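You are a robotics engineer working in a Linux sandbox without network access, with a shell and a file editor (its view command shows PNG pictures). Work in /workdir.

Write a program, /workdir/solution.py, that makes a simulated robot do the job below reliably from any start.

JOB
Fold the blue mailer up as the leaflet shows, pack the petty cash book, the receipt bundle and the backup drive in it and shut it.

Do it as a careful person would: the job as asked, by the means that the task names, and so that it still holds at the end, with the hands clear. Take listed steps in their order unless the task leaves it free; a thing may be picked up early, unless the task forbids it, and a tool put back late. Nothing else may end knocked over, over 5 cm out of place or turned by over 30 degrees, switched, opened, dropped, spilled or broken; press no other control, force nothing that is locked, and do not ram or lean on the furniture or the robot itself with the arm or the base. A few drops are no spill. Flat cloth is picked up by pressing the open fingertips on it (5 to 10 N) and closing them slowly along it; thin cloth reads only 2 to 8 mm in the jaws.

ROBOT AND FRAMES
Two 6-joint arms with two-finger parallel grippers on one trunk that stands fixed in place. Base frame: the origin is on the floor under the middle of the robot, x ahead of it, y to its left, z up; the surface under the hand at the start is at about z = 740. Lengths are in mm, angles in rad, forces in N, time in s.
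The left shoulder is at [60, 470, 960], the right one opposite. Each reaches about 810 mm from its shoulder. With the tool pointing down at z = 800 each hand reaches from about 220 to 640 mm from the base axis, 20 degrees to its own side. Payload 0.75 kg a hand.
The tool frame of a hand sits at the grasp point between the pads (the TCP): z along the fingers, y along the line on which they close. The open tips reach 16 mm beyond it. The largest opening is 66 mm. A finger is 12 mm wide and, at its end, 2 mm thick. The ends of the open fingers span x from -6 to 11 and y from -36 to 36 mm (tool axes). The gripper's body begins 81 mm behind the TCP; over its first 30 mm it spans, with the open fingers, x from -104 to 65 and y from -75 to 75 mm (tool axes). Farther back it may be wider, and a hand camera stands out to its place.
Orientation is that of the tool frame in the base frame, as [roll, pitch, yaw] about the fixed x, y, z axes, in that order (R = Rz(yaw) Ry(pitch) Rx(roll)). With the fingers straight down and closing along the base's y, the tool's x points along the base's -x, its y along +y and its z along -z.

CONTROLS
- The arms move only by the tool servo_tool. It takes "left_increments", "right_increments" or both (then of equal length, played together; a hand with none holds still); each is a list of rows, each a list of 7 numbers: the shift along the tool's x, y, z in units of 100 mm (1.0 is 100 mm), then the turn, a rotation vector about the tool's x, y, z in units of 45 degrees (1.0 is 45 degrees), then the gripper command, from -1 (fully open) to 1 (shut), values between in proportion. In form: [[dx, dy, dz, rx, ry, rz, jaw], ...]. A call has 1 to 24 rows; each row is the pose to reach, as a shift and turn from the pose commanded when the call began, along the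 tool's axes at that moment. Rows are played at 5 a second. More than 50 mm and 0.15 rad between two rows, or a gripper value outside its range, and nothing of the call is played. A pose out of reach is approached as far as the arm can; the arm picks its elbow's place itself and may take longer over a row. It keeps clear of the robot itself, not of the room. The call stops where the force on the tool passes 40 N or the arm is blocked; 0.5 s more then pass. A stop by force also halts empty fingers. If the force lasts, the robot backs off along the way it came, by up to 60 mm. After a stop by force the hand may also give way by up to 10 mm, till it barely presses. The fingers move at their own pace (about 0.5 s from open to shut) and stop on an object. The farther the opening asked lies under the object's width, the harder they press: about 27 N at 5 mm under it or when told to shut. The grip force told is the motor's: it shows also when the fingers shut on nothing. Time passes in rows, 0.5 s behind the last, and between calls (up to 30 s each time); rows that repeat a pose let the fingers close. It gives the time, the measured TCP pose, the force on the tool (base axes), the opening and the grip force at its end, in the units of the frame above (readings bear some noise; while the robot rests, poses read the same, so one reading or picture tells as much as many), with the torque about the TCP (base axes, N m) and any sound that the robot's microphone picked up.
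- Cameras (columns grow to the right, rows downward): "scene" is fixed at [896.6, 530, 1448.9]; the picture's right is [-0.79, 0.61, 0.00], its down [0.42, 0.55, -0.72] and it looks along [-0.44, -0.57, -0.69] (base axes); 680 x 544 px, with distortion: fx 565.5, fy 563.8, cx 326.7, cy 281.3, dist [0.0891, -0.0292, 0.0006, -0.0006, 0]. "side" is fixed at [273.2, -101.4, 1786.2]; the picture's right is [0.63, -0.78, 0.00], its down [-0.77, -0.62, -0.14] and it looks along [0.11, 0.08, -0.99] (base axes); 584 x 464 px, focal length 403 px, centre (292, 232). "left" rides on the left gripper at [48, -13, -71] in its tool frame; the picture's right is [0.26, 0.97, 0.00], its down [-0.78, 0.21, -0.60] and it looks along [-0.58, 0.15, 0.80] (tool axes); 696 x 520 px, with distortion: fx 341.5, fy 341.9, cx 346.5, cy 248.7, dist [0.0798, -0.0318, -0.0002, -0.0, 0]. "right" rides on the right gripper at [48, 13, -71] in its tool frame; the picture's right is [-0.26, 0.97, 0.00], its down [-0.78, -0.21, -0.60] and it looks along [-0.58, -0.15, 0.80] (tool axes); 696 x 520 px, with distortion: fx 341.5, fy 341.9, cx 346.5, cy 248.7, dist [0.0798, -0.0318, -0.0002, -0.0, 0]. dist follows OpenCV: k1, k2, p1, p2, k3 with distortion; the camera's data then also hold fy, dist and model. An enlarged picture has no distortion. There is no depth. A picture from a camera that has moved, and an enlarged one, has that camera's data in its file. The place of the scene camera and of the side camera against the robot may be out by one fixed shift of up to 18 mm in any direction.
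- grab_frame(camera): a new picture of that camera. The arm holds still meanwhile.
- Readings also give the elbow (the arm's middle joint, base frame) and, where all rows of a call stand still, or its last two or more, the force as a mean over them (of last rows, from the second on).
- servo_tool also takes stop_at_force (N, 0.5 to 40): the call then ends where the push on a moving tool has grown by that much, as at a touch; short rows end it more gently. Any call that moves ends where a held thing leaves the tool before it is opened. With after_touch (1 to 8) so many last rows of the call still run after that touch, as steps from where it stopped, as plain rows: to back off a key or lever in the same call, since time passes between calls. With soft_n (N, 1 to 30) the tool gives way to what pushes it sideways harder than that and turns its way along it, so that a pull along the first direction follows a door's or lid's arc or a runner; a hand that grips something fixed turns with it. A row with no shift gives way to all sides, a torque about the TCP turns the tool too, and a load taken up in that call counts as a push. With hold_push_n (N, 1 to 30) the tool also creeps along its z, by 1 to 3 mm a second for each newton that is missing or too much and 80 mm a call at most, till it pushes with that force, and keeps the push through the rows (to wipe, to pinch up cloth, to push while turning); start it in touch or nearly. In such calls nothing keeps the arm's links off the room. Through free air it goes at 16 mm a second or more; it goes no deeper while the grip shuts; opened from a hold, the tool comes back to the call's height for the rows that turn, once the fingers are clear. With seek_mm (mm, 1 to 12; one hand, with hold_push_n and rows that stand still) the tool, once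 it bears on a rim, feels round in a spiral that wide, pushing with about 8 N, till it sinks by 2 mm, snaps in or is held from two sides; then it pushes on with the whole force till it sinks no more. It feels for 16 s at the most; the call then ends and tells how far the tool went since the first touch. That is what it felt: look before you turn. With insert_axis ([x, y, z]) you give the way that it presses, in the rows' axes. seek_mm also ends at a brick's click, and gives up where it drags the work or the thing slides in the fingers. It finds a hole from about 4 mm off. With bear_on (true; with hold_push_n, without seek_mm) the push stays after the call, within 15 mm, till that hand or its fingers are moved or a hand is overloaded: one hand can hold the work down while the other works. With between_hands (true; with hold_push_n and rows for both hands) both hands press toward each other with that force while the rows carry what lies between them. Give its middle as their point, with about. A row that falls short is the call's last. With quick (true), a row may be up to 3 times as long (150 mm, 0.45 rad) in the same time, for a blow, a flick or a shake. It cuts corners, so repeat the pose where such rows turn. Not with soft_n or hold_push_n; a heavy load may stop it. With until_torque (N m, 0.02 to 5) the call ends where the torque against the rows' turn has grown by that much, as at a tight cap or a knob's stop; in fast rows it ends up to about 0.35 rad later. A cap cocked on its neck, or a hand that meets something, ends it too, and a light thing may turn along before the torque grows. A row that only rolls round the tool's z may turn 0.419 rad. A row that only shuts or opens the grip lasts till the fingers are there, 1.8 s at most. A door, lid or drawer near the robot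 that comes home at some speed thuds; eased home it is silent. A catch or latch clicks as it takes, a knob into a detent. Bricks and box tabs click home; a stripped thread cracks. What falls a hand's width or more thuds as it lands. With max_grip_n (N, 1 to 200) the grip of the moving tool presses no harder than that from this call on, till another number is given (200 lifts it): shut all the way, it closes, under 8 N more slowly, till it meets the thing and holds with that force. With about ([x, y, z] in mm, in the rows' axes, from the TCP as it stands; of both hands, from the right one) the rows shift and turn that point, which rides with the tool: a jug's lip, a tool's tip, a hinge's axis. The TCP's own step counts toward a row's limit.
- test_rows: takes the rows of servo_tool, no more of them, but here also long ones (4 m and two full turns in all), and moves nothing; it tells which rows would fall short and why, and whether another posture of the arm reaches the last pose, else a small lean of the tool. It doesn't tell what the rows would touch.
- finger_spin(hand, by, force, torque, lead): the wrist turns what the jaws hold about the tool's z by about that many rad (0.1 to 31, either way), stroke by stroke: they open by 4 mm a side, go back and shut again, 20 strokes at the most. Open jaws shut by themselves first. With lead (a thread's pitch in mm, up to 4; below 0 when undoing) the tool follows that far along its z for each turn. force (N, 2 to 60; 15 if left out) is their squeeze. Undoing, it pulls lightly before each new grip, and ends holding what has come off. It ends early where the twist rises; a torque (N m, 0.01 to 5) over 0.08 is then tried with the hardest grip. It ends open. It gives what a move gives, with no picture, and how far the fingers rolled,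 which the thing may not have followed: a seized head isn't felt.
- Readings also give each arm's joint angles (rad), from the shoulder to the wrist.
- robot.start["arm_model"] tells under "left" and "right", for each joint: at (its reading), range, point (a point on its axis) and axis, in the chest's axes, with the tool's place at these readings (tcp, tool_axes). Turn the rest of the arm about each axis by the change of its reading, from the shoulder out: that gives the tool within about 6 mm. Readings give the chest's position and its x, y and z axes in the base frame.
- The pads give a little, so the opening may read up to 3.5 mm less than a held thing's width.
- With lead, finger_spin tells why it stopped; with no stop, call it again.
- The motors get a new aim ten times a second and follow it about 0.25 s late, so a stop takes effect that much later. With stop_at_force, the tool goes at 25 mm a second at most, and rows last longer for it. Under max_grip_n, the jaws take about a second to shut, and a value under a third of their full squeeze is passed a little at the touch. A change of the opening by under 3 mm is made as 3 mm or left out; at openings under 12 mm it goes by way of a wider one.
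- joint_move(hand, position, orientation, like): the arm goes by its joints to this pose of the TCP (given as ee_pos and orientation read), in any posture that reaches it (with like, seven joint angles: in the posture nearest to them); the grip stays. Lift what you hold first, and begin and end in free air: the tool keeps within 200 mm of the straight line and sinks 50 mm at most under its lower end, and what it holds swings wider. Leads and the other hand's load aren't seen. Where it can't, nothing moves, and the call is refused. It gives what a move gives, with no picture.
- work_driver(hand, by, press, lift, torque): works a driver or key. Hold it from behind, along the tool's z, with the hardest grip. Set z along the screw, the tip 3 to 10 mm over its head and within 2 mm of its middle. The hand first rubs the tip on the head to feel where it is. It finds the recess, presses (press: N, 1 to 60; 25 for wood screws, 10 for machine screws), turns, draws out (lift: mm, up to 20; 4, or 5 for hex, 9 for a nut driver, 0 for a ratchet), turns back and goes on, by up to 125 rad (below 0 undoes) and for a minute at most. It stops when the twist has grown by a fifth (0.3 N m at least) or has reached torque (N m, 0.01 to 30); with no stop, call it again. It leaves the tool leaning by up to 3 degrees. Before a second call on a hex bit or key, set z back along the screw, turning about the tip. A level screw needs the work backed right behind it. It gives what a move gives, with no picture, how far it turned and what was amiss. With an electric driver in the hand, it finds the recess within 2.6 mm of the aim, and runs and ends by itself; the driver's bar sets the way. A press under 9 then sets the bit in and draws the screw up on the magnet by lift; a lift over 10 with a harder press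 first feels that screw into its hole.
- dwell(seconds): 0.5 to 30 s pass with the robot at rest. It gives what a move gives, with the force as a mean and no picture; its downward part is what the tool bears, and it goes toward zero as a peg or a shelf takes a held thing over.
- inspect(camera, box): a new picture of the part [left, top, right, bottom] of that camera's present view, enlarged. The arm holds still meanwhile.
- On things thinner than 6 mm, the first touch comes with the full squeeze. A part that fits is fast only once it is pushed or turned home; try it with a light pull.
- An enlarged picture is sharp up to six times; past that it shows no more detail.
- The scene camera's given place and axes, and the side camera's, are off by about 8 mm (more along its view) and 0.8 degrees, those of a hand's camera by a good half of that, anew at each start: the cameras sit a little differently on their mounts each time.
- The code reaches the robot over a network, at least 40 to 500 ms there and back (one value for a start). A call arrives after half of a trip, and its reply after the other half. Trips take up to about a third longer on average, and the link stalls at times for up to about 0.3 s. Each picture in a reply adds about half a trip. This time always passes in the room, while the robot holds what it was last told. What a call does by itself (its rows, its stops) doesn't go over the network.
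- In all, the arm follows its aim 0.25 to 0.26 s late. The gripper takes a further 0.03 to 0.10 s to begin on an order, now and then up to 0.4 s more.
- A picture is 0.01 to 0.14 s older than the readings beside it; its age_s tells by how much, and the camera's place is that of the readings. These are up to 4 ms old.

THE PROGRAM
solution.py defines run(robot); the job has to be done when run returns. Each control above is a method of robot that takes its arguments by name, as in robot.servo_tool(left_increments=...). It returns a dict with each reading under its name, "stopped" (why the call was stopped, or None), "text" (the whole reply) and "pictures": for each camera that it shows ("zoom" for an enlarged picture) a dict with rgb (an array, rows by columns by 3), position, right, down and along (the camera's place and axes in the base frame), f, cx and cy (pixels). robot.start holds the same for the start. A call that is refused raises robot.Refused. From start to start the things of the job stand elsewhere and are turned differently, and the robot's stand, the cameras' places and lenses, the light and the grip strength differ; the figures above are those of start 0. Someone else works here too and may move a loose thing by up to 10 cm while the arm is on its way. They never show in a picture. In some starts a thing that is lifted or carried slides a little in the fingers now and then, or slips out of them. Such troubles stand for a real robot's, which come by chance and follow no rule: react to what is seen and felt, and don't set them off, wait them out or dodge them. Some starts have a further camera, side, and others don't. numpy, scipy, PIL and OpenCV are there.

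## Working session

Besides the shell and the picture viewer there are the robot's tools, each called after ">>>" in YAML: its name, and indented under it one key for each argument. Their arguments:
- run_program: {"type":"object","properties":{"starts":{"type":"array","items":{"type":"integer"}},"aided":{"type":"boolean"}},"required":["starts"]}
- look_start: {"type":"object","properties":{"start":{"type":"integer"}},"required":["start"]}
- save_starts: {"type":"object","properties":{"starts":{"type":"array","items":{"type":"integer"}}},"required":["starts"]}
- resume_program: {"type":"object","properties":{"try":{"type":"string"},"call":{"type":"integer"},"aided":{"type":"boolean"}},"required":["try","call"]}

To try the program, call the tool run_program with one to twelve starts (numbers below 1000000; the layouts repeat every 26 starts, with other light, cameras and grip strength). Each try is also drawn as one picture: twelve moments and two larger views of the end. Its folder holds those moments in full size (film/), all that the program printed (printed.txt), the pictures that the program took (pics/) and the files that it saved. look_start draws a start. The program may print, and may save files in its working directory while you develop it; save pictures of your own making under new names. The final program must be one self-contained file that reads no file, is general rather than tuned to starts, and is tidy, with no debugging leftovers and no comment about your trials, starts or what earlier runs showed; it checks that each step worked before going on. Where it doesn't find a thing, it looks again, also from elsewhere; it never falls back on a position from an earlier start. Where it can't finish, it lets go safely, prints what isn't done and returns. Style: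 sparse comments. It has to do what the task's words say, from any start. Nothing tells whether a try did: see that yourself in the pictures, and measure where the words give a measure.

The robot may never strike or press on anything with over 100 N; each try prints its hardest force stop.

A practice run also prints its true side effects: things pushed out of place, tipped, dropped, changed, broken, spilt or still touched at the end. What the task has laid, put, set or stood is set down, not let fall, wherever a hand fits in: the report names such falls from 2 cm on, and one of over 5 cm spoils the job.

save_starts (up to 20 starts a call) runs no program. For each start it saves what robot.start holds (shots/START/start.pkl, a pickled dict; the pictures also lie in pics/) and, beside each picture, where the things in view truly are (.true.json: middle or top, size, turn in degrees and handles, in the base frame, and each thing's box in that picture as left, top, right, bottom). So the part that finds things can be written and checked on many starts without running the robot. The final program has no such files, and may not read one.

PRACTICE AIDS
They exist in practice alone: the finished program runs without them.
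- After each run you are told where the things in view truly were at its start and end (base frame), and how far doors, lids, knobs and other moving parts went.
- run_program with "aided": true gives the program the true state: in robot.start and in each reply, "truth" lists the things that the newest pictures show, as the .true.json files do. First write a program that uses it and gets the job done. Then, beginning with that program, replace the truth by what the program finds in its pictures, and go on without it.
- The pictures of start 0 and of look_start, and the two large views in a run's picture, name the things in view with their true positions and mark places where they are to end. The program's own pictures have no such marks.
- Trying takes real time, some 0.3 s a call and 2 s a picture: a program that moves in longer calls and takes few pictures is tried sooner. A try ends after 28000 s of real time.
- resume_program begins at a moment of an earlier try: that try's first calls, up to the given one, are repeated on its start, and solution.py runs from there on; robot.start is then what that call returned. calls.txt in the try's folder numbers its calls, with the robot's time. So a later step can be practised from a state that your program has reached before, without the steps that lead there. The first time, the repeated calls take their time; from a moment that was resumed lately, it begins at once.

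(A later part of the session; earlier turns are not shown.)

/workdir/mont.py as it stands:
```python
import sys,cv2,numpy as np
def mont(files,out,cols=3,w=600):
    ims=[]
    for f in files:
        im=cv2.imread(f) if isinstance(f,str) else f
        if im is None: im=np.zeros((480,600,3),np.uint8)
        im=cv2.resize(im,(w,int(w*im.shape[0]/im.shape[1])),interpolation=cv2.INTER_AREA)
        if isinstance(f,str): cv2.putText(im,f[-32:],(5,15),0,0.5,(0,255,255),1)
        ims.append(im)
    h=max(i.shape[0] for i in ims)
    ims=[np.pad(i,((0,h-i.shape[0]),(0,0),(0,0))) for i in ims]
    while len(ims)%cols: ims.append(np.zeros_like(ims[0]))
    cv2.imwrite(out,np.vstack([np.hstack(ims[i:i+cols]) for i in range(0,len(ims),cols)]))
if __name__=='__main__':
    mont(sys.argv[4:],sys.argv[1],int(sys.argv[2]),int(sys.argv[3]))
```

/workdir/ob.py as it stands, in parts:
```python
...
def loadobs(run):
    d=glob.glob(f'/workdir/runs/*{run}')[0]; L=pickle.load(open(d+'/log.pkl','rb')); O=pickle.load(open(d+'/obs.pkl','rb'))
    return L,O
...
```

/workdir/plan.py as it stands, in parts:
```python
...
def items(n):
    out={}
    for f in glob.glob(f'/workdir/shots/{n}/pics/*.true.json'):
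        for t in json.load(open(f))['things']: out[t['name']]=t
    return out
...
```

```bash
cd /workdir && cat devjob.py e17.py e18.py mk.sh ob.py
```

```text
import json, traceback, time
LOCALS=json.load(open('/workdir/locals.json'))
class DevJob(Job):
    variant=0; gauge=np.zeros(3); age=0
    def fresh(s,since):
        return {k:t for k,t in s.rig.robot.truth.items() if t['n']>=since}
    def true_state(s,since):
        spy=s.rig.robot; tr=s.fresh(since); ang=dict(s.angles); ang.update({spy.NAMES[k]:t['now'] for k,t in tr.items() if 'now' in t})
        b=spy.truth['blue mailer']; p0=vec(*b['centre'][:2],wrap(b['yaw']+90)); A,B=[np.zeros(2)],[p0[:2]]
        F=panel_frames(np.eye(4),ang)
        for k,t in tr.items():
            if k in spy.NAMES and PANELS[spy.NAMES[k]][0]=='floor': A.append(apply(F[spy.NAMES[k]],(*LOCALS[k+':pivot'],0))[:2]); B.append(t['pivot'][:2])
            elif k in spy.NAMES and abs(ang[spy.NAMES[k]])<3 and abs(ang[PANELS[spy.NAMES[k]][0]])<3 and k[-4:] in('wall',' top'): A.append(apply(F[spy.NAMES[k]],(*LOCALS[k+':centre'],0))[:2]); B.append(t['centre'][:2])
        A,B=np.array(A),np.array(B,float)
        x=least_squares(lambda x:np.r_[(A@turn(Z,x[2])[:2,:2].T+x[:2]-B).ravel(),x[2]-p0[2]],p0).x
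        return x,ang,[spy.NAMES[k] for k in tr if k in spy.NAMES]
    def say(s,tag,place,ang,hands=(),known=None):
        rig=s.rig; b=rig.robot.truth['blue mailer']
        o=f"{rig.now['time']:.0f} {tag} [{place[0]:.0f} {place[1]:.0f} {place[2]:.1f}]"+(f" TILT{b['tilt']}" if b.get('tilt') else '')+' '
        last=s.__dict__.setdefault('said',dict.fromkeys(CREASES,0))
        o+=' '.join(f'{k}={v:.0f}' for k,v in ang.items() if abs(v-last[k])>2.5 and k in known); last.update({k:v for k,v in ang.items() if abs(v-last[k])>2.5 and k in known})
        for h in hands: o+=f" |{h[0]} m{rig.miss(h).round().astype(int)} F{rig.force(h).round().astype(int)} w{rig.width(h):.0f}"
        s.log(o)
    def log(s,o):
        with open('trace.txt','a') as f: print(o,file=f)
    def snap(s,tag,hands,kind,views):
        rig=s.rig; spy=rig.robot; n=len(spy.log); spy.tag=tag; views(); spy.tag=''
        place,ang,known=s.true_state(n+spy.base)
        spy.obs.append(dict(kind=kind,tag=tag,calls=(n,len(spy.log)),place=place,angles=ang,known=known,gauge=s.gauge,believed=(s.place.copy(),dict(s.angles)),holder=s.holder,
            error=dict(rig.error),fixed={c:v.pose for c,v in rig.fixed.items()},goal=dict(rig.goal),truth=s.fresh(n+spy.base),items=dict(s.items)))
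        s.say(tag,place,ang,hands,known); return place,ang
    def observe(s,tag,*hands):
        place,s.angles=s.snap(tag,(),'observe',s.views); s.place=place+s.gauge
    def note(s,tag,*hands):
        s.snap('  '+tag,hands,'note',s.views)
    def find_items(s,*hands):
        rig=s.rig
        s.snap('items',(),'items',lambda:[rig.look(c) for c in [*rig.fixed,*HANDS]])
        for k in PARKING:
            t=rig.robot.truth[k]; s.items[k]=vec(*t['centre'][:2],t['yaw']+90)+s.gauge
        s.log('    '+' '.join(f"{k[0]}{rig.robot.truth[k]['centre']} {rig.robot.truth[k]['yaw']+90:.0f} t{rig.robot.truth[k]['tilt']}" for k in PARKING))
    def mark(s,name):
        spy=s.rig.robot; n=len(spy.log)-1+spy.base
        d={k:v for k,v in s.rig.__dict__.items() if k not in('robot','now','fixed')}
        fx={c:{k:(a if k not in('rgb','blue','hidden') else None) for k,a in v.__dict__.items()} for c,v in s.rig.fixed.items()}
        pickle.dump((n,d,fx,{k:v for k,v in s.__dict__.items() if k!='rig'},spy.truth),open(f'ck_{name}.pkl','wb')); s.log(f'MARK {name} call {n}')
    @classmethod
    def resume(cls,spy,path):
        n,d,fx,j,tr=pickle.load(open('/workdir/runs/'+path,'rb')); spy.base=n; spy.truth={**tr,**spy.truth}
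        rig=Rig.__new__(Rig); rig.__dict__.update(d); rig.robot=spy; rig.now=spy.start if 'left_ee_pos' in spy.start else spy.dwell(seconds=0.5); rig.fixed={}
        for c,v in fx.items(): rig.fixed[c]=View.__new__(View); rig.fixed[c].__dict__.update(v)
        job=cls.__new__(cls); job.__dict__.update(j); job.rig=rig; return job
    def begin(s):
        s.place=calibrate(s.rig); s.observe('cal'); cal=s.rig.robot.obs[-1]['believed'][0]; s.gauge=cal-s.place; s.place=cal; s.log(f'gauge {s.gauge} variant {s.variant}'); s.mark('cal')
    def play(s,first=None,last=None,fatal=('clear','walls')):
        on=first is None
        for name,step in s.steps():
            on=on or name==first
            if not on: continue
            s.log('== '+name)
            try: step()
            except Exception as e:
                tb=[f'{f.name}:{f.lineno}' for f in traceback.extract_tb(e.__traceback__)][1:]
                o=f"FAIL {name} t={s.rig.now['time']:.0f} {type(e).__name__} {str(e)[:200]} {' '.join(tb[-5:])}"; s.log(o); print(o)
                s.note('failed',*HANDS)
                if fatal is True or name in fatal: return
                s.recover()
            s.mark(name)
            if name==last: break
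        print('END',s.rig.now['time'],{k:round(v) for k,v in s.angles.items()})
    def recover(s):
        rig=s.rig
        for h in HANDS:
            rig.sync(h)
            try: rig.grip(h,OPEN); rig.go(h,shift(rig.goal[h],Z*80))
            except Failed as e: s.log(f'recover {e}')
        s.holder=None
        for h in HANDS: rig.jump(h,s.ready(SIDE[h]))
        s.observe('recovered')
def experiment(robot):
    job=DevJob(robot); job.variant=int(robot.start['left_ee_pos'][0]*10)%4
    job.begin(); job.play(fatal=('clear','walls','earsL','earsR','rollR','rollL','wings0','lid','tuck'))
def experiment(robot):
    job=DevJob.resume(robot,'036_start2/ck_priedR.pkl'); rig=job.rig; s=-1; h='right'; k='R'
    def jaws(v,z,tilt,gap): return leaned(job.at(s,(-22,v,z),-90,tilt,0,-gap/2),16),jaw_for(gap)
    def N(tag):
        job.note(tag,h); a=robot.obs[-1]['angles']; w=rig.width(h); T=inv(job.ground())@rig.pose(h)
        print(tag,[a[n] for n in('outerR','topR','innerR','front','back','earFR','earBR')],[apply(T,TIP+Y*j*w/2)[1:] for j in(1,-1)],rig.force(h).round(),rig.now[h+'_finger_force'],[l for l in rig.now['text'].split('\n') if 'sound' in l or 'heard' in l])
    def G(*way,step=6): rig.go(h,*[jaws(*p) for p in way],step=step); N(str(way[-1]))
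    frames=panel_frames(frame(None,Z*2.1),job.angles); v,z=apply(frames['inner'+k],(0,s*251.5,0))[1:]*(s,1)
    rig.swing({h:[jaws(v+20,z+45,48,0)]}); rig.go(h,jaws(v+16,max(z-18,5),48,0),step=15); rig.settle(h,tries=1)
    G((v,max(z-18,5),48,0),(222,37,48,0),(197,63,48,0),(169,86,48,0),(140,100,44,0),(112,103,36,0))
    G((88,99,24,0),(70,90,10,0))
    G((62,79,-4,0))
    G((62,78,-9,38))
    G((62,74,0,38),(62,71,5,38))
    rig.press({h:-15*Z}); N('15N'); rig.wait(3); N('held')
    job.mark('toppress')
    rig.press({h:0*Z})
    G((61,74,-6,38),(59,72,-5,58))
    G((58,66,10,57),(60,52,4,54))
    G((68,36,0,48),(80,26,0,36))
    G((92,24,0,22))
    rig.grip(h,SHUT); N('pinched'); rig.wait(2); N('pinched')
    G((94,26,0,22),(88,26,0,34),(88,100,0,34),step=15)
#!/bin/bash
cat src/[a-y]_*.py "$@" devtail.py > solution.py; python3 -m py_compile solution.py
from dev import *
def loadobs(run):
    d=glob.glob(f'/workdir/runs/*{run}')[0]; L=pickle.load(open(d+'/log.pkl','rb')); O=pickle.load(open(d+'/obs.pkl','rb'))
    return L,O
def pics(L,o):
    out=[]
    for l in L[o['calls'][0]:o['calls'][1]]:
        for c,p in l[3].items(): out.append((l[1]['camera'],{**p,'rgb':cv2.imdecode(p['rgb'],1)},l[2]))
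    return out
if __name__=='__main__':
    L,O=loadobs(sys.argv[1])
    if len(sys.argv)==2:
        print(' | '.join(f"{i} {o['tag'].strip()}" for i,o in enumerate(O))); sys.exit()
    cams=sys.argv[3].split(',') if len(sys.argv)>3 else ['scene','side','left','right']; rows=[]; w=int(sys.argv[4]) if len(sys.argv)>4 else 480
    for i in sys.argv[2].split(','):
        o=O[int(i)]; r=[]
        for c,p,_ in pics(L,o):
            if c in cams:
                im=cv2.resize(p['rgb'][...,::-1],(w,w*3//4),interpolation=cv2.INTER_AREA); cv2.putText(im,f"{i} {o['tag'].strip()} {c}",(4,16),0,0.5,(0,255,255),1); r.append(im)
        while len(r)<len(cams): r.append(np.zeros_like(r[0]))
        rows.append(np.hstack(r))
    cv2.imwrite('tmp/ob.png',np.vstack(rows))
```

```bash
cd /workdir && ls runs | tail -20; cat runs/039*/printed.txt | cut -c1-260; tail -30 runs/036_start2/trace.txt | cut -c1-220; cat devtail.py; cat dev.py | head -60
```

```text
027_start15
028_start15
029_start15
030_start15
031_start15
032_start15
033_start15
034_start15
035_start15
036_start0
036_start13
036_start15
036_start17
036_start2
036_start3
036_start4
036_start8
037_start2
038_start4
039_start2
(112, 103, 36, 0) [71.8, 38.7, 12.2, 85.2, 77.7, 87.0, 84.8] [array([-113.8,  102.9]), array([-113.8,  102.9])] [-3. -5.  4.] 22.3 []
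(70, 90, 10, 0) [90.7, 50.7, 16.0, 85.1, 77.8, 95.6, 95.6] [array([-73.1,  91.3]), array([-73.1,  91.3])] [-4. -9.  3.] 22.2 []
(62, 79, -4, 0) [90.7, 63.8, 18.5, 85.1, 78.5, 95.9, 98.5] [array([-64.2,  81.3]), array([-64.2,  81.3])] [-3. -9.  3.] 22.2 []
(62, 78, -9, 38) [85.1, 69.9, 22.4, 85.1, 79.2, 88.9, 88.4] [array([-61.5,  78.5]), array([-99.2,  84.4])] [2. 2. 2.] 0.9 []
(62, 71, 5, 38) [87.9, 69.8, 16.7, 85.1, 79.3, 89.3, 93.6] [array([-59.4,  80.5]), array([-97.2,  76.8])] [2. 7. 4.] 0.0 []
15N [85.1, 72.0, 17.9, 85.1, 79.5, 88.9, 88.4] [array([-63.3,  80.4]), array([-100.7,   76.6])] [ 6.  6. 14.] 0.0 []
held [84.7, 73.0, 17.9, 85.1, 79.8, 88.8, 88.3] [array([-63.9,  80.2]), array([-101.1,   76.4])] [ 5.  5. 12.] 0.1 []
(59, 72, -5, 58) [85.4, 75.3, 19.1, 85.1, 80.7, 88.9, 88.9] [array([-57.5,  75.8]), array([-115.4,   80.5])] [4. 8. 1.] 0.7 []
(60, 52, 4, 54) [92.8, 70.2, 15.6, 84.5, 80.7, 131.5, 108.5] [array([-53. ,  76.5]), array([-106.8,   71.2])] [-15. -15.  26.] 3.8 []
^^^^^^^^^^^^^^^^^^^^^^^^
  File "solution.py", line 1288, in G
    def G(*way,step=6): rig.go(h,*[jaws(*p) for p in way],step=step); N(str(way[-1]))
                        ~~~~~~^^^^^^^^^^^^^^^^^^^^^^^^^^^^^^^^^^^^^^
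  File "solution.py", line 566, in go
    self.move({h: list(path)}, **options)
    ~~~~~~~~~^^^^^^^^^^^^^^^^^^^^^^^^^^^^
  File "solution.py", line 563, in move
    self.drive(self.plan(paths, step), **options)
    ~~~~~~~~~~^^^^^^^^^^^^^^^^^^^^^^^^^^^^^^^^^^^
  File "solution.py", line 548, in drive
    self.send(self.spread(paths), **options)
    ~~~~~~~~~^^^^^^^^^^^^^^^^^^^^^^^^^^^^^^^
  File "solution.py", line 505, in send
    raise Blocked(self.now['stopped'] or 'a pose was out of reach')
<run_path>.Blocked: stopped in row 4 (right hand): the force on the tool passed its limit at 40 N (the readings are from after the stop); the commanded pose is now the measured one

MARK front call 280
365   back held [397 5 1.6] earBL=-21 wingL=18 earBR=-24 |l m[11  1  9] F[11  1 18] w0
373 the back wall [396 5 2.0] earBR=-10
MARK walls call 297
== earsL
392   earFL held [396 5 2.0] front=85 back=85 earBL=-9 earFL=144 |l m[-1 -2  1] F[0 2 0] w0
398 an ear [396 5 2.0] earFL=85
415   earBL held [396 5 2.1] back=77 earBL=147 |l m[ 1 -1  0] F[-3  2  3] w0
421 an ear [396 5 2.1] 
MARK earsL call 328
== earsR
436 held floor [396 5 2.0] earBL=86
454   earFR held [396 5 2.1] earFR=147 |r m[1 3 3] F[ 1  0 -2] w0
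461 an ear [396 5 2.1] earFR=86
477   earBR held [396 5 2.1] earBR=144 |r m[-1  1  1] F[ 3  2 -5] w0
483 an ear [396 5 2.1] 
MARK earsR call 370
== rollR
486 pry [396 5 2.1] earBR=85
505   pried [396 5 2.1] topR=38 innerR=17 |r m[ 1 -6  1] F[-2 -4 -2] w41
510   held [396 5 2.1] topR=44 |r m[ 2 -3  3] F[ 3 -1 -1] w31
514 pry [396 5 2.1] topR=20 innerR=6
MARK priedR call 401
528   roll [396 5 2.1] outerR=68 topR=44 innerR=15 |r m[ 1 -1  1] F[-5 -5  4] w52
532   roll [396 6 2.1] earBR=96 earFR=95 outerR=91 topR=51 innerR=65 |r m[2 1 4] F[-3 -7  4] w54
534   roll [396 6 2.1] back=80 earBR=89 earFR=90 topR=42 innerR=108 |r m[ 3  7 19] F[ 1  2 10] w26
536   pinched [396 6 2.1] innerR=113 |r m[ 3  5 18] F[-3 -1 12] w22
541 rolled [396 6 2.2] earFR=86 outerR=38 topR=25 innerR=50
FAIL rollR t=541 Failed a side wall did not catch in its slots <lambda>:1196 roll_side:1048
541   failed [396 6 2.2]  |l m[-1  0  4] F[ 1  0 26] w0 |r m[-2  0  0] F[ 6  4 -2] w33


import pickle
class Spy:
    def __init__(s,robot):
        s.r=robot; s.start=robot.start; s.Refused=robot.Refused; s.log=[]; s.truth={}; s.tag=''
        s.note('start',{},robot.start)
    def note(s,name,k,r):
        for t in r.get('truth') or []: s.truth[t['name'].replace('blue mailer ','')]={**t,'n':len(s.log)+s.base}
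        d={a:b for a,b in r.items() if a!='pictures'}
        P={c:{a:(b if a!='rgb' else cv2.imencode('.jpg',np.ascontiguousarray(b),[cv2.IMWRITE_JPEG_QUALITY,98,cv2.IMWRITE_JPEG_SAMPLING_FACTOR,cv2.IMWRITE_JPEG_SAMPLING_FACTOR_444])[1]) for a,b in p.items()} for c,p in r.get('pictures',{}).items()}
        s.log.append((name,k,d,P,s.tag))
    def __getattr__(s,name):
        def f(**k):
            r=getattr(s.r,name)(**k); s.note(name,k,r); return r
        return f
    def mark(s,name,rig,**extra):
        """checkpoint for resume_program"""
        d={k:v for k,v in rig.__dict__.items() if k not in('robot','now')}
        n=len(s.log)-1+s.base
        pickle.dump((n,d,extra,s.truth),open(f'ck_{name}.pkl','wb')); print('MARK',name,'call',n)
    base=0
    NAMES={'front wall':'front','back wall':'back','lid':'lid','tuck flap':'tuck',**{f'{a} {b}':c+a[0].upper() for a in('left','right') for b,c in(('back ear','earB'),('front ear','earF'),('lid wing','wing'),('outer wall','outer'),('wall top','top'),('inner wall','inner'))}}
    def angles(s):
        return {s.NAMES[t['name'][12:]]:t['now'] for t in s.log[-1][2].get('truth',[]) if 'now' in t}
    def tell(s,tag,rig=None,*hands):
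        b=s.truth.get('blue mailer',{})
        o=f"{tag} box{b.get('centre')} {b.get('yaw',0)+90} t{b.get('tilt')} "+' '.join(f'{k}={v:.0f}' for k,v in sorted(s.angles().items()) if abs(v)>0.9)
        for h in hands: o+=f" |{h[0]} miss{rig.miss(h)} F{rig.force(h).round().astype(int)} w{rig.width(h):.0f}"
        print(o)
    def restore(s,path):
        n,d,extra,tr=pickle.load(open('/workdir/runs/'+path,'rb')); s.base=n; s.truth={**tr,**s.truth}
        rig=Rig.__new__(Rig); rig.__dict__.update(d); rig.robot=s; rig.now=s.start if 'left_ee_pos' in s.start else s.dwell(seconds=0.5)
        if 'lean' not in d: rig.lean={h:np.zeros(6) for h in HANDS}; rig.bias={h:np.zeros(6) for h in HANDS}
        if 'load' not in d: rig.load={h:np.zeros(3) for h in HANDS}
        return rig,extra
    def save(s): pickle.dump(s.log,open('log.pkl','wb')); pickle.dump(s.obs,open('obs.pkl','wb'))
    obs=[]
np.set_printoptions(suppress=True,linewidth=200,precision=1)
def run(robot):
    spy=Spy(robot)
    try: experiment(spy)
    except Exception:
        import traceback; print(traceback.format_exc()[-900:])
    finally: spy.save()
import glob,json,pickle,os,sys
import numpy as np
for f in sorted(glob.glob('/workdir/src/[a-y]_*.py')): exec(compile(open(f).read(),f,'exec'))
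np.set_printoptions(suppress=True,linewidth=200,precision=2)
from mont import mont
POSES={int(k):v for k,v in json.load(open('/workdir/poses.json')).items()}
def pic(f):
    c=json.load(open(f.replace('.png','.json'))); c['rgb']=cv2.imread(f)[...,::-1]; return c
def rundir(n): return glob.glob(f'/workdir/runs/{int(n):03d}_*')[0] if str(n).isdigit() else glob.glob(f'/workdir/runs/*{n}')[0]
def bgr(v): return np.ascontiguousarray(v.rgb[...,::-1].astype(np.uint8))
def drawbox(im,v,pose,ang,sc=1,col=(0,255,255)):
    F=panel_frames(pose,ang)
    for n,p in PANELS.items():
        o=p[3]; o=np.vstack([np.linspace(a,b,6) for a,b in zip(o,np.roll(o,-1,0))])
        P=apply(F[n],np.c_[o,np.full(len(o),0)])
        if (apply(inv(v.pose),P)[:,2]<10).any(): continue
        px=(v.project(P)+0.5)*sc-0.5
        cv2.polylines(im,[(px*8).astype(np.int32)],True,col,1,cv2.LINE_AA,3)
    return im
def fitcam(v,pose,reaches=(30,20,12,6,3,3)):
    for r in reaches:
        i,f,n=rim_edges(v,pose,r)
        if len(i)<15: return None
        P=apply(pose,RIM[i]+Z*CARD/2); T0=v.pose
        s=least_squares(lambda x:np.r_[np.sum((v.project(P,T0@nudge(x))-f)*n,1),x[:3]*0.02,x[3:]*0.05],np.zeros(6),loss='cauchy',f_scale=max(0.5,r/5))
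        v.pose=T0@nudge(s.x)
    return i,s.fun[:-6],s
def loadlog(n):
    L=pickle.load(open(rundir(n)+'/log.pkl','rb'))
    for l in L:
        for p in l[3].values(): p['rgb']=cv2.imdecode(p['rgb'],1)
    return L
def readq(r,h):
    q=np.delete(r[h+'_joint angles'],2)*joint_signs(SIDE[h])
    T=frame(Rotation.from_euler('xyz',r[h+'_orientation']).as_matrix(),r[h+'_ee_pos'])
    e=solve_arm(SIDE[h],T,q)
    return (e if e is not None and np.abs(e-q).max()<0.02 else q),T
```

```bash
cd /workdir && for r in 4 17; do echo start $r; tail -14 runs/036_start$r/trace.txt | cut -c1-220; done; cat sim2d.py; cat s1.py
```

```text
start 4
MARK earsR call 415
== rollR
622 pry [403 10 2.3] earBR=87
644   pried [403 11 2.8] topR=38 innerR=16 |r m[ 2 -5 -1] F[-1 -4 -2] w48
650   held [403 11 2.8] topR=47 |r m[ 3 -2  2] F[4 0 0] w44
655 pry [403 11 2.8] topR=21 innerR=5
MARK priedR call 446
671   roll [403 11 2.9] outerR=68 topR=49 innerR=14 |r m[3 0 2] F[-3 -4  4] w52
676   roll [403 11 2.7] earBR=97 earFR=97 outerR=91 topR=53 innerR=64 |r m[3 0 4] F[-3 -5  4] w53
680   roll [404 11 2.9] back=80 earBR=90 earFR=90 topR=45 innerR=112 |r m[ 5  6 20] F[-2  0 14] w24
683   pinched [404 12 2.9] topR=50 innerR=120 |r m[ 5  2 19] F[-4 -2 14] w17
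689 rolled [404 12 3.1] outerR=43 topR=31 innerR=66
FAIL rollR t=689 Failed a side wall did not catch in its slots <lambda>:1196 roll_side:1048
689   failed [404 12 3.1]  |l m[-2  2  2] F[ 0  1 23] w0 |r m[2 1 0] F[ 5  4 -2] w34
start 17
MARK earsR call 417
== rollR
581 pry [402 -1 0.4] earBR=84
602   pried [402 -1 0.6] topR=39 innerR=16 |r m[ 2 -3  2] F[-2 -4 -2] w40
607   held [402 -1 0.5] outerR=8 topR=48 |r m[3 1 5] F[0 0 0] w5
611 pry [402 -1 0.5] outerR=0 topR=23 innerR=6
MARK priedR call 448
626   roll [402 -1 0.5] outerR=59 topR=56 innerR=16 |r m[ 1 -2  1] F[-4 -5  3] w52
631   roll [402 -1 0.5] earBR=97 earFR=99 outerR=92 topR=45 innerR=71 |r m[1 1 4] F[-4 -5  5] w54
634   roll [402 -1 0.5] earBR=89 earFR=90 topR=39 innerR=110 |r m[ 2  8 20] F[-4  1 14] w26
636   pinched [402 -1 0.6] back=80 topR=43 innerR=114 |r m[ 2  6 20] F[-6 -3 15] w21
643 rolled [402 -1 0.5] earFR=87 outerR=50 topR=32 innerR=64
FAIL rollR t=643 Failed a side wall did not catch in its slots <lambda>:1196 roll_side:1048
643   failed [402 -1 0.5]  |l m[-1  0  3] F[ 1  2 26] w0 |r m[ 1 -1  1] F[ 5  4 -1] w33
import numpy as np, cv2
from scipy.optimize import minimize
R2=lambda a:np.array([[np.cos(a),-np.sin(a)],[np.sin(a),np.cos(a)]])
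def ccw(P):
    P=np.array(P,float); return P if cv2.contourArea(P.astype(np.float32),True)>0 else P[::-1]
def depth(poly,P):
    e=np.roll(poly,-1,0)-poly; n=np.c_[e[:,1],-e[:,0]]; n/=np.linalg.norm(n,axis=1)[:,None]
    d=P@n.T-(n*poly).sum(1); i=d.argmax(1); return -d[np.arange(len(P)),i],n[i]
class Chain:
    def __init__(s,origin,a0,lengths,k,q,mu,hi=None,static=()):
        s.o,s.a0,s.L,s.k,s.mu=np.array(origin,float),np.radians(a0),lengths,np.array(k)*1000.,mu
        s.q=np.radians(q); s.rest=s.q.copy(); s.hi=np.radians(hi if hi is not None else [999]*len(q)); s.static=[ccw(p) for p in static]; s.F=np.zeros(2)
    def rects(s,q):
        p,a,out=s.o,s.a0,[]
        for L,x in zip(s.L,q):
            a=a+x; R=R2(a); out.append(np.array([[0,-1.4],[L,-1.4],[L,1.4],[0,1.4]])@R.T+p); p=p+R[:,0]*L
        return out
    def contacts(s,q,polys):
        C=[]
        for i,r in enumerate(s.rects(q)):
            for j,P in enumerate(polys):
                d,n=depth(P,r)
                C+=[(i,j,r[m],n[m],d[m]) for m in np.flatnonzero(d>-1.0)]
                d,n=depth(r,P)
                C+=[(i,j,P[m],-n[m],d[m]) for m in np.flatnonzero(d>-1.0)]
        return C
    def jac(s,q,i,p):
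        J=np.zeros((2,len(q)))
        for m,r in enumerate(s.rects(q)[:i+1]):
            d=p-(r[0]+r[3])/2; J[:,m]=(-d[1],d[0])
        return J
    def step(s,old,new,dt):
        old,new=old+s.static,new+s.static; C=s.contacts(s.q,old); rows=[]
        for i,j,p,n,d in C:
            A=np.linalg.lstsq(np.c_[old[j],np.ones(len(old[j]))],new[j],rcond=None)[0]; v=np.r_[p,1]@A-p
            J=s.jac(s.q,i,p); t=np.array([-n[1],n[0]]); rows.append((d+n@v,-n@J,-t@v,t@J,s.mu if j<len(old)-len(s.static) else 0.4,n,t,j))
        x=np.zeros(len(s.q)); K=15.
        if rows: d0,Jn,t0,Jt,mu=[np.array([r[k] for r in rows]) for k in range(5)]
        else: d0=t0=mu=np.zeros(0); Jn=Jt=np.zeros((0,len(x)))
        N=K*np.maximum(np.array([c[4] for c in C]),0) if C else d0; damp=s.k*0.03/dt
        for it in range(6):
            def f(x):
                e=s.q+x-s.rest; d=np.maximum(d0+Jn@x,0); t=t0+Jt@x; r=np.sqrt(t*t+1e-4); h=np.maximum(s.q+x-s.hi,0)
                return (0.5*(s.k*e*e+damp*x*x+5e4*h*h).sum()+0.5*K*d@d+(mu*N*r).sum(), s.k*e+damp*x+5e4*h+K*d@Jn+(mu*N*t/r)@Jt)
            x=minimize(f,x,jac=True,method='BFGS',options={'gtol':1e-2,'maxiter':40}).x; N=0.5*N+0.5*K*np.maximum(d0+Jn@x,0)
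        x=x*min(1,0.03/(np.abs(x).max()+1e-9)); s.q=s.q+x; s.N=N.sum()
        th=np.radians(11); up=np.minimum(0.6*s.q,s.q-th*0.9); dn=s.q+th
        s.rest+=dt/2.5*(np.maximum(up-s.rest,0)-np.maximum(s.rest-dn,0))
def hand(tip,axis,gap,kind='y'):
    """tip = inner corner of the finger on the right of `axis`... both fingers and the rail"""
    z=np.array([np.cos(np.radians(axis)),np.sin(np.radians(axis))]); y=np.array([-z[1],z[0]]); c=np.array(tip)-y*gap/2
    T=lambda P:ccw([c+y*a+z*b for a,b in P]); g=gap/2
    if kind=='x': return [T([(-5.3,0),(5.3,0),(30,-60),(25,-91),(-25,-91),(-30,-60)])]
    F=[(g,0),(g+2,0),(g+20,-36),(g+22,-60),(g+22,-91),(g+3.5,-91),(g+2.5,-36)]
    return [T(F),T([(-a,b) for a,b in F]),T([(-75,-92),(75,-92),(75,-113),(-75,-113)])]
def play(ch,way,make,x0,speed=20,name='tmp/m.png',log=True):
    ims=[]; way=np.array(way,float)
    for a,b in zip(way,way[1:]):
        n=int(max(np.abs(b-a).max()*1.3/0.5,8)); dt=0.5/speed
        for i in range(n): ch.step(make(a+(b-a)*i/n),make(a+(b-a)*(i+1)/n),dt)
        if log: print(b,np.degrees(ch.q).round(),'rest',np.degrees(ch.rest).round(),'N',round(ch.N,1))
        im=np.full((200,260,3),255,np.uint8); D=lambda P:np.c_[P[:,0]-x0,195-P[:,1]].round().astype(np.int32)
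        for P in make(b)+ch.static: cv2.fillPoly(im,[D(P)],(90,90,90))
        for P in ch.rects(ch.q): cv2.fillPoly(im,[D(P)],(200,80,0))
        ims.append(im)
    while len(ims)%6: ims.append(im*0)
    cv2.imwrite(name,np.vstack([np.hstack(ims[i:i+6]) for i in range(0,len(ims),6)]))
from sim2d import *
import sys
def make0(e):
    def make(p):
        t=np.radians(p[2]); lower=p[:2]+e+p[3]*np.array([np.cos(t),-np.sin(t)])
        return hand(lower,-90-p[2],p[3])
    return make
def trial(g,mu,e,way,name,log):
    ch=Chain((108.3,1.4),0,[69,6.9,67.3],[.23]*3,[0,g/2,g/2],mu,hi=[90.5,92,92],static=[[(0,0),(400,0),(400,-30),(0,-30)]])
    ez=3+67*np.sin(np.radians(g)); ev=184+67*np.cos(np.radians(g)); z=max(ez-15,4)
    W=[(ev+16,z,50,0),(ev,z,50,0)]+way
    cross=[]; st=ch.step
    def step(*a):
        st(*a); r=ch.rects(ch.q)[2]; tip=(r[1]+r[2])/2
        if tip[0]<106.4 and not cross: cross.append(round(tip[1]))
    ch.step=step
    play(ch,W,make0(np.array(e,float)),40,name=name,log=log); print(g,mu,e,np.degrees(ch.q).round(),'cross z',cross)
way=[(222,40,50,0),(198,66,50,0),(170,88,48,0),(140,101,44,20),(112,104,38,52),(88,100,34,62),(68,86,24,56),(58,68,12,56),(60,52,4,52),(70,38,0,42),(86,29,0,25),(100,26,0,10)]
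trial(28,0.8,(0,0),way,'tmp/m.png',True)
for g,mu,e in((18,1.1,(3,3)),(18,0.6,(-3,-3)),(35,0.5,(3,-3)),(35,1.1,(-3,3))): trial(g,mu,e,way,'tmp/a.png',False)
```

```bash
cd /workdir && grep -h -A1 -E "back held|front held" runs/036_start{2,4,17}/trace.txt | cut -c1-200; python3 - <<'E'
from ob import *
for r in ('036_start2','036_start4','036_start17'):
    L,O=loadobs(r)
    for o in O:
        if 'back' in o['tag'] or 'front' in o['tag']: print(r,o['tag'],{k:v for k,v in o['angles'].items() if k in('front','back','lid','tuck','earBL','earBR','earFL','earFR','wingL','wingR')})
E
python3 ob.py 036_start2
```

```text
319   front held [397 2 0.3] front=155 earFL=-59 earFR=-59 |l m[-2 -3 -1] F[-12   6   7] w66
327 the front wall [397 2 0.3] front=91 earFL=-30 earFR=-31
--
365   back held [397 5 1.6] earBL=-21 wingL=18 earBR=-24 |l m[11  1  9] F[11  1 18] w0
373 the back wall [396 5 2.0] earBR=-10
--
431   front held [403 6 0.6] front=150 earFL=-39 earFR=-39 |l m[-1 -3  3] F[-9  4  9] w66
441 the front wall [403 6 0.6] front=88 earFL=-12 earFR=-19
--
483   back held [404 10 1.8] back=147 earBL=-23 wingL=18 earBR=-26 |l m[7 0 9] F[11  0 16] w0
493 the back wall [403 10 2.2] earBR=-12
--
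402   front held [401 -2 -1.0] front=153 earFL=-51 earFR=-51 |l m[-3 -3  0] F[-6  0  9] w66
411 the front wall [401 -2 -1.0] front=90 earFL=-24 earFR=-26
--
452   back held [401 1 0.2] earBL=-21 wingL=18 earBR=-25 |l m[11  1  8] F[11  1 16] w0
461 the back wall [400 1 0.3] earBR=-11
036_start2 front {'front': 88, 'back': 48.2, 'lid': -0.1, 'tuck': 0.0, 'earBL': 0.0, 'earFL': 0, 'wingL': 15.1, 'earBR': 0.0, 'earFR': 0.1, 'wingR': 0.1}
036_start2   front held {'front': 155.3, 'back': 48.1, 'lid': -0.1, 'tuck': 0.0, 'earBL': 0.0, 'earFL': -58.8, 'wingL': 15.1, 'earBR': 0.0, 'earFR': -58.9, 'wingR': 0.1}
036_start2 the front wall {'front': 90.8, 'back': 48.1, 'lid': -0.1, 'tuck': 0.0, 'earBL': 0.0, 'earFL': -30.4, 'wingL': 15.1, 'earBR': 0.0, 'earFR': -30.6, 'wingR': 0.1}
036_start2 back {'front': 90.8, 'back': 88, 'lid': -0.1, 'tuck': 0.0, 'earBL': 0.0, 'earFL': -30.4, 'wingL': 15.1, 'earBR': 0.0, 'earFR': -30.6, 'wingR': 0.1}
036_start2   back held {'front': 90.8, 'back': 48.0, 'lid': -0.1, 'tuck': 0.0, 'earBL': -20.9, 'earFL': -30.4, 'wingL': 18.3, 'earBR': -24.4, 'earFR': -30.6, 'wingR': 0.0}
036_start2 the back wall {'front': 90.8, 'back': 88, 'lid': -0.1, 'tuck': 0.0, 'earBL': 0.0, 'earFL': 88, 'wingL': 18.3, 'earBR': -10.5, 'earFR': -30.6, 'wingR': 0.0}
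036_start4 front {'front': 88, 'back': 49.8, 'lid': 0.0, 'tuck': 0.0, 'earBL': 0.0, 'earFL': 0, 'wingL': 15.0, 'earBR': 0.0, 'earFR': 0.2, 'wingR': 0.1}
036_start4   front held {'front': 149.7, 'back': 49.6, 'lid': 0.0, 'tuck': 0.0, 'earBL': 0.0, 'earFL': -39.4, 'wingL': 15.0, 'earBR': 0.0, 'earFR': -38.9, 'wingR': 0.1}
036_start4 the front wall {'front': 88.3, 'back': 49.6, 'lid': 0.0, 'tuck': 0.0, 'earBL': 0.0, 'earFL': -12.1, 'wingL': 15.0, 'earBR': 0.0, 'earFR': -18.8, 'wingR': 0.1}
036_start4 back {'front': 88.3, 'back': 88, 'lid': 0.0, 'tuck': 0.0, 'earBL': 0.0, 'earFL': -12.1, 'wingL': 15.0, 'earBR': 0.0, 'earFR': -18.8, 'wingR': 0.1}
036_start4   back held {'front': 88.3, 'back': 147.1, 'lid': 0.0, 'tuck': 0.0, 'earBL': -22.9, 'earFL': -12.1, 'wingL': 18.2, 'earBR': -26.5, 'earFR': -18.8, 'wingR': 0.1}
036_start4 the back wall {'front': 88.2, 'back': 88, 'lid': 0.0, 'tuck': 0.0, 'earBL': 0.0, 'earFL': 88, 'wingL': 18.2, 'earBR': -12.0, 'earFR': -18.8, 'wingR': 0.1}
036_start17 front {'front': 88, 'back': 47.4, 'lid': -0.0, 'tuck': 0.0, 'earBL': 0.0, 'earFL': 0, 'wingL': 15.4, 'earBR': 0.0, 'earFR': 0.0, 'wingR': 0.1}
036_start17   front held {'front': 153.1, 'back': 47.2, 'lid': -0.1, 'tuck': 0.0, 'earBL': 0.0, 'earFL': -51.4, 'wingL': 15.4, 'earBR': 0.0, 'earFR': -51.4, 'wingR': 0.1}
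036_start17 the front wall {'front': 90.1, 'back': 47.2, 'lid': -0.1, 'tuck': 0.0, 'earBL': 0.0, 'earFL': -23.7, 'wingL': 15.4, 'earBR': 0.0, 'earFR': -26.3, 'wingR': 0.1}
036_start17 back {'front': 90.0, 'back': 88, 'lid': -0.1, 'tuck': 0.0, 'earBL': 0.0, 'earFL': -23.7, 'wingL': 15.4, 'earBR': 0.0, 'earFR': -26.3, 'wingR': 0.1}
036_start17   back held {'front': 90.0, 'back': 47.2, 'lid': -0.1, 'tuck': 0.0, 'earBL': -21.2, 'earFL': -23.7, 'wingL': 18.4, 'earBR': -24.7, 'earFR': -26.3, 'wingR': 0.1}
036_start17 the back wall {'front': 90.0, 'back': 88, 'lid': -0.1, 'tuck': 0.0, 'earBL': 0.0, 'earFL': 88, 'wingL': 18.4, 'earBR': -10.8, 'earFR': -26.3, 'wingR': 0.1}
0 cal | 1 items | 2 items | 3 items | 4 items | 5 shift | 6 shift | 7 pry | 8 pried | 9 held | 10 pry | 11 wing | 12 caught | 13 top | 14 shift | 15 shift | 16 pry | 17 pried | 18 held | 19 pry | 20 caught | 21 top | 22 ear | 23 flat | 24 front | 25 front held | 26 the front wall | 27 back | 28 back held | 29 the back wall | 30 earFL held | 31 an ear | 32 earBL held | 33 an ear | 34 held floor | 35 earFR held | 36 an ear | 37 earBR held | 38 an ear | 39 pry | 40 pried | 41 held | 42 pry | 43 roll | 44 roll | 45 roll | 46 pinched | 47 rolled | 48 failed
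```

```bash
cd /workdir && python3 ob.py 036_start2 28,39 scene,side,left,right 480
```

```text
(no output)
```

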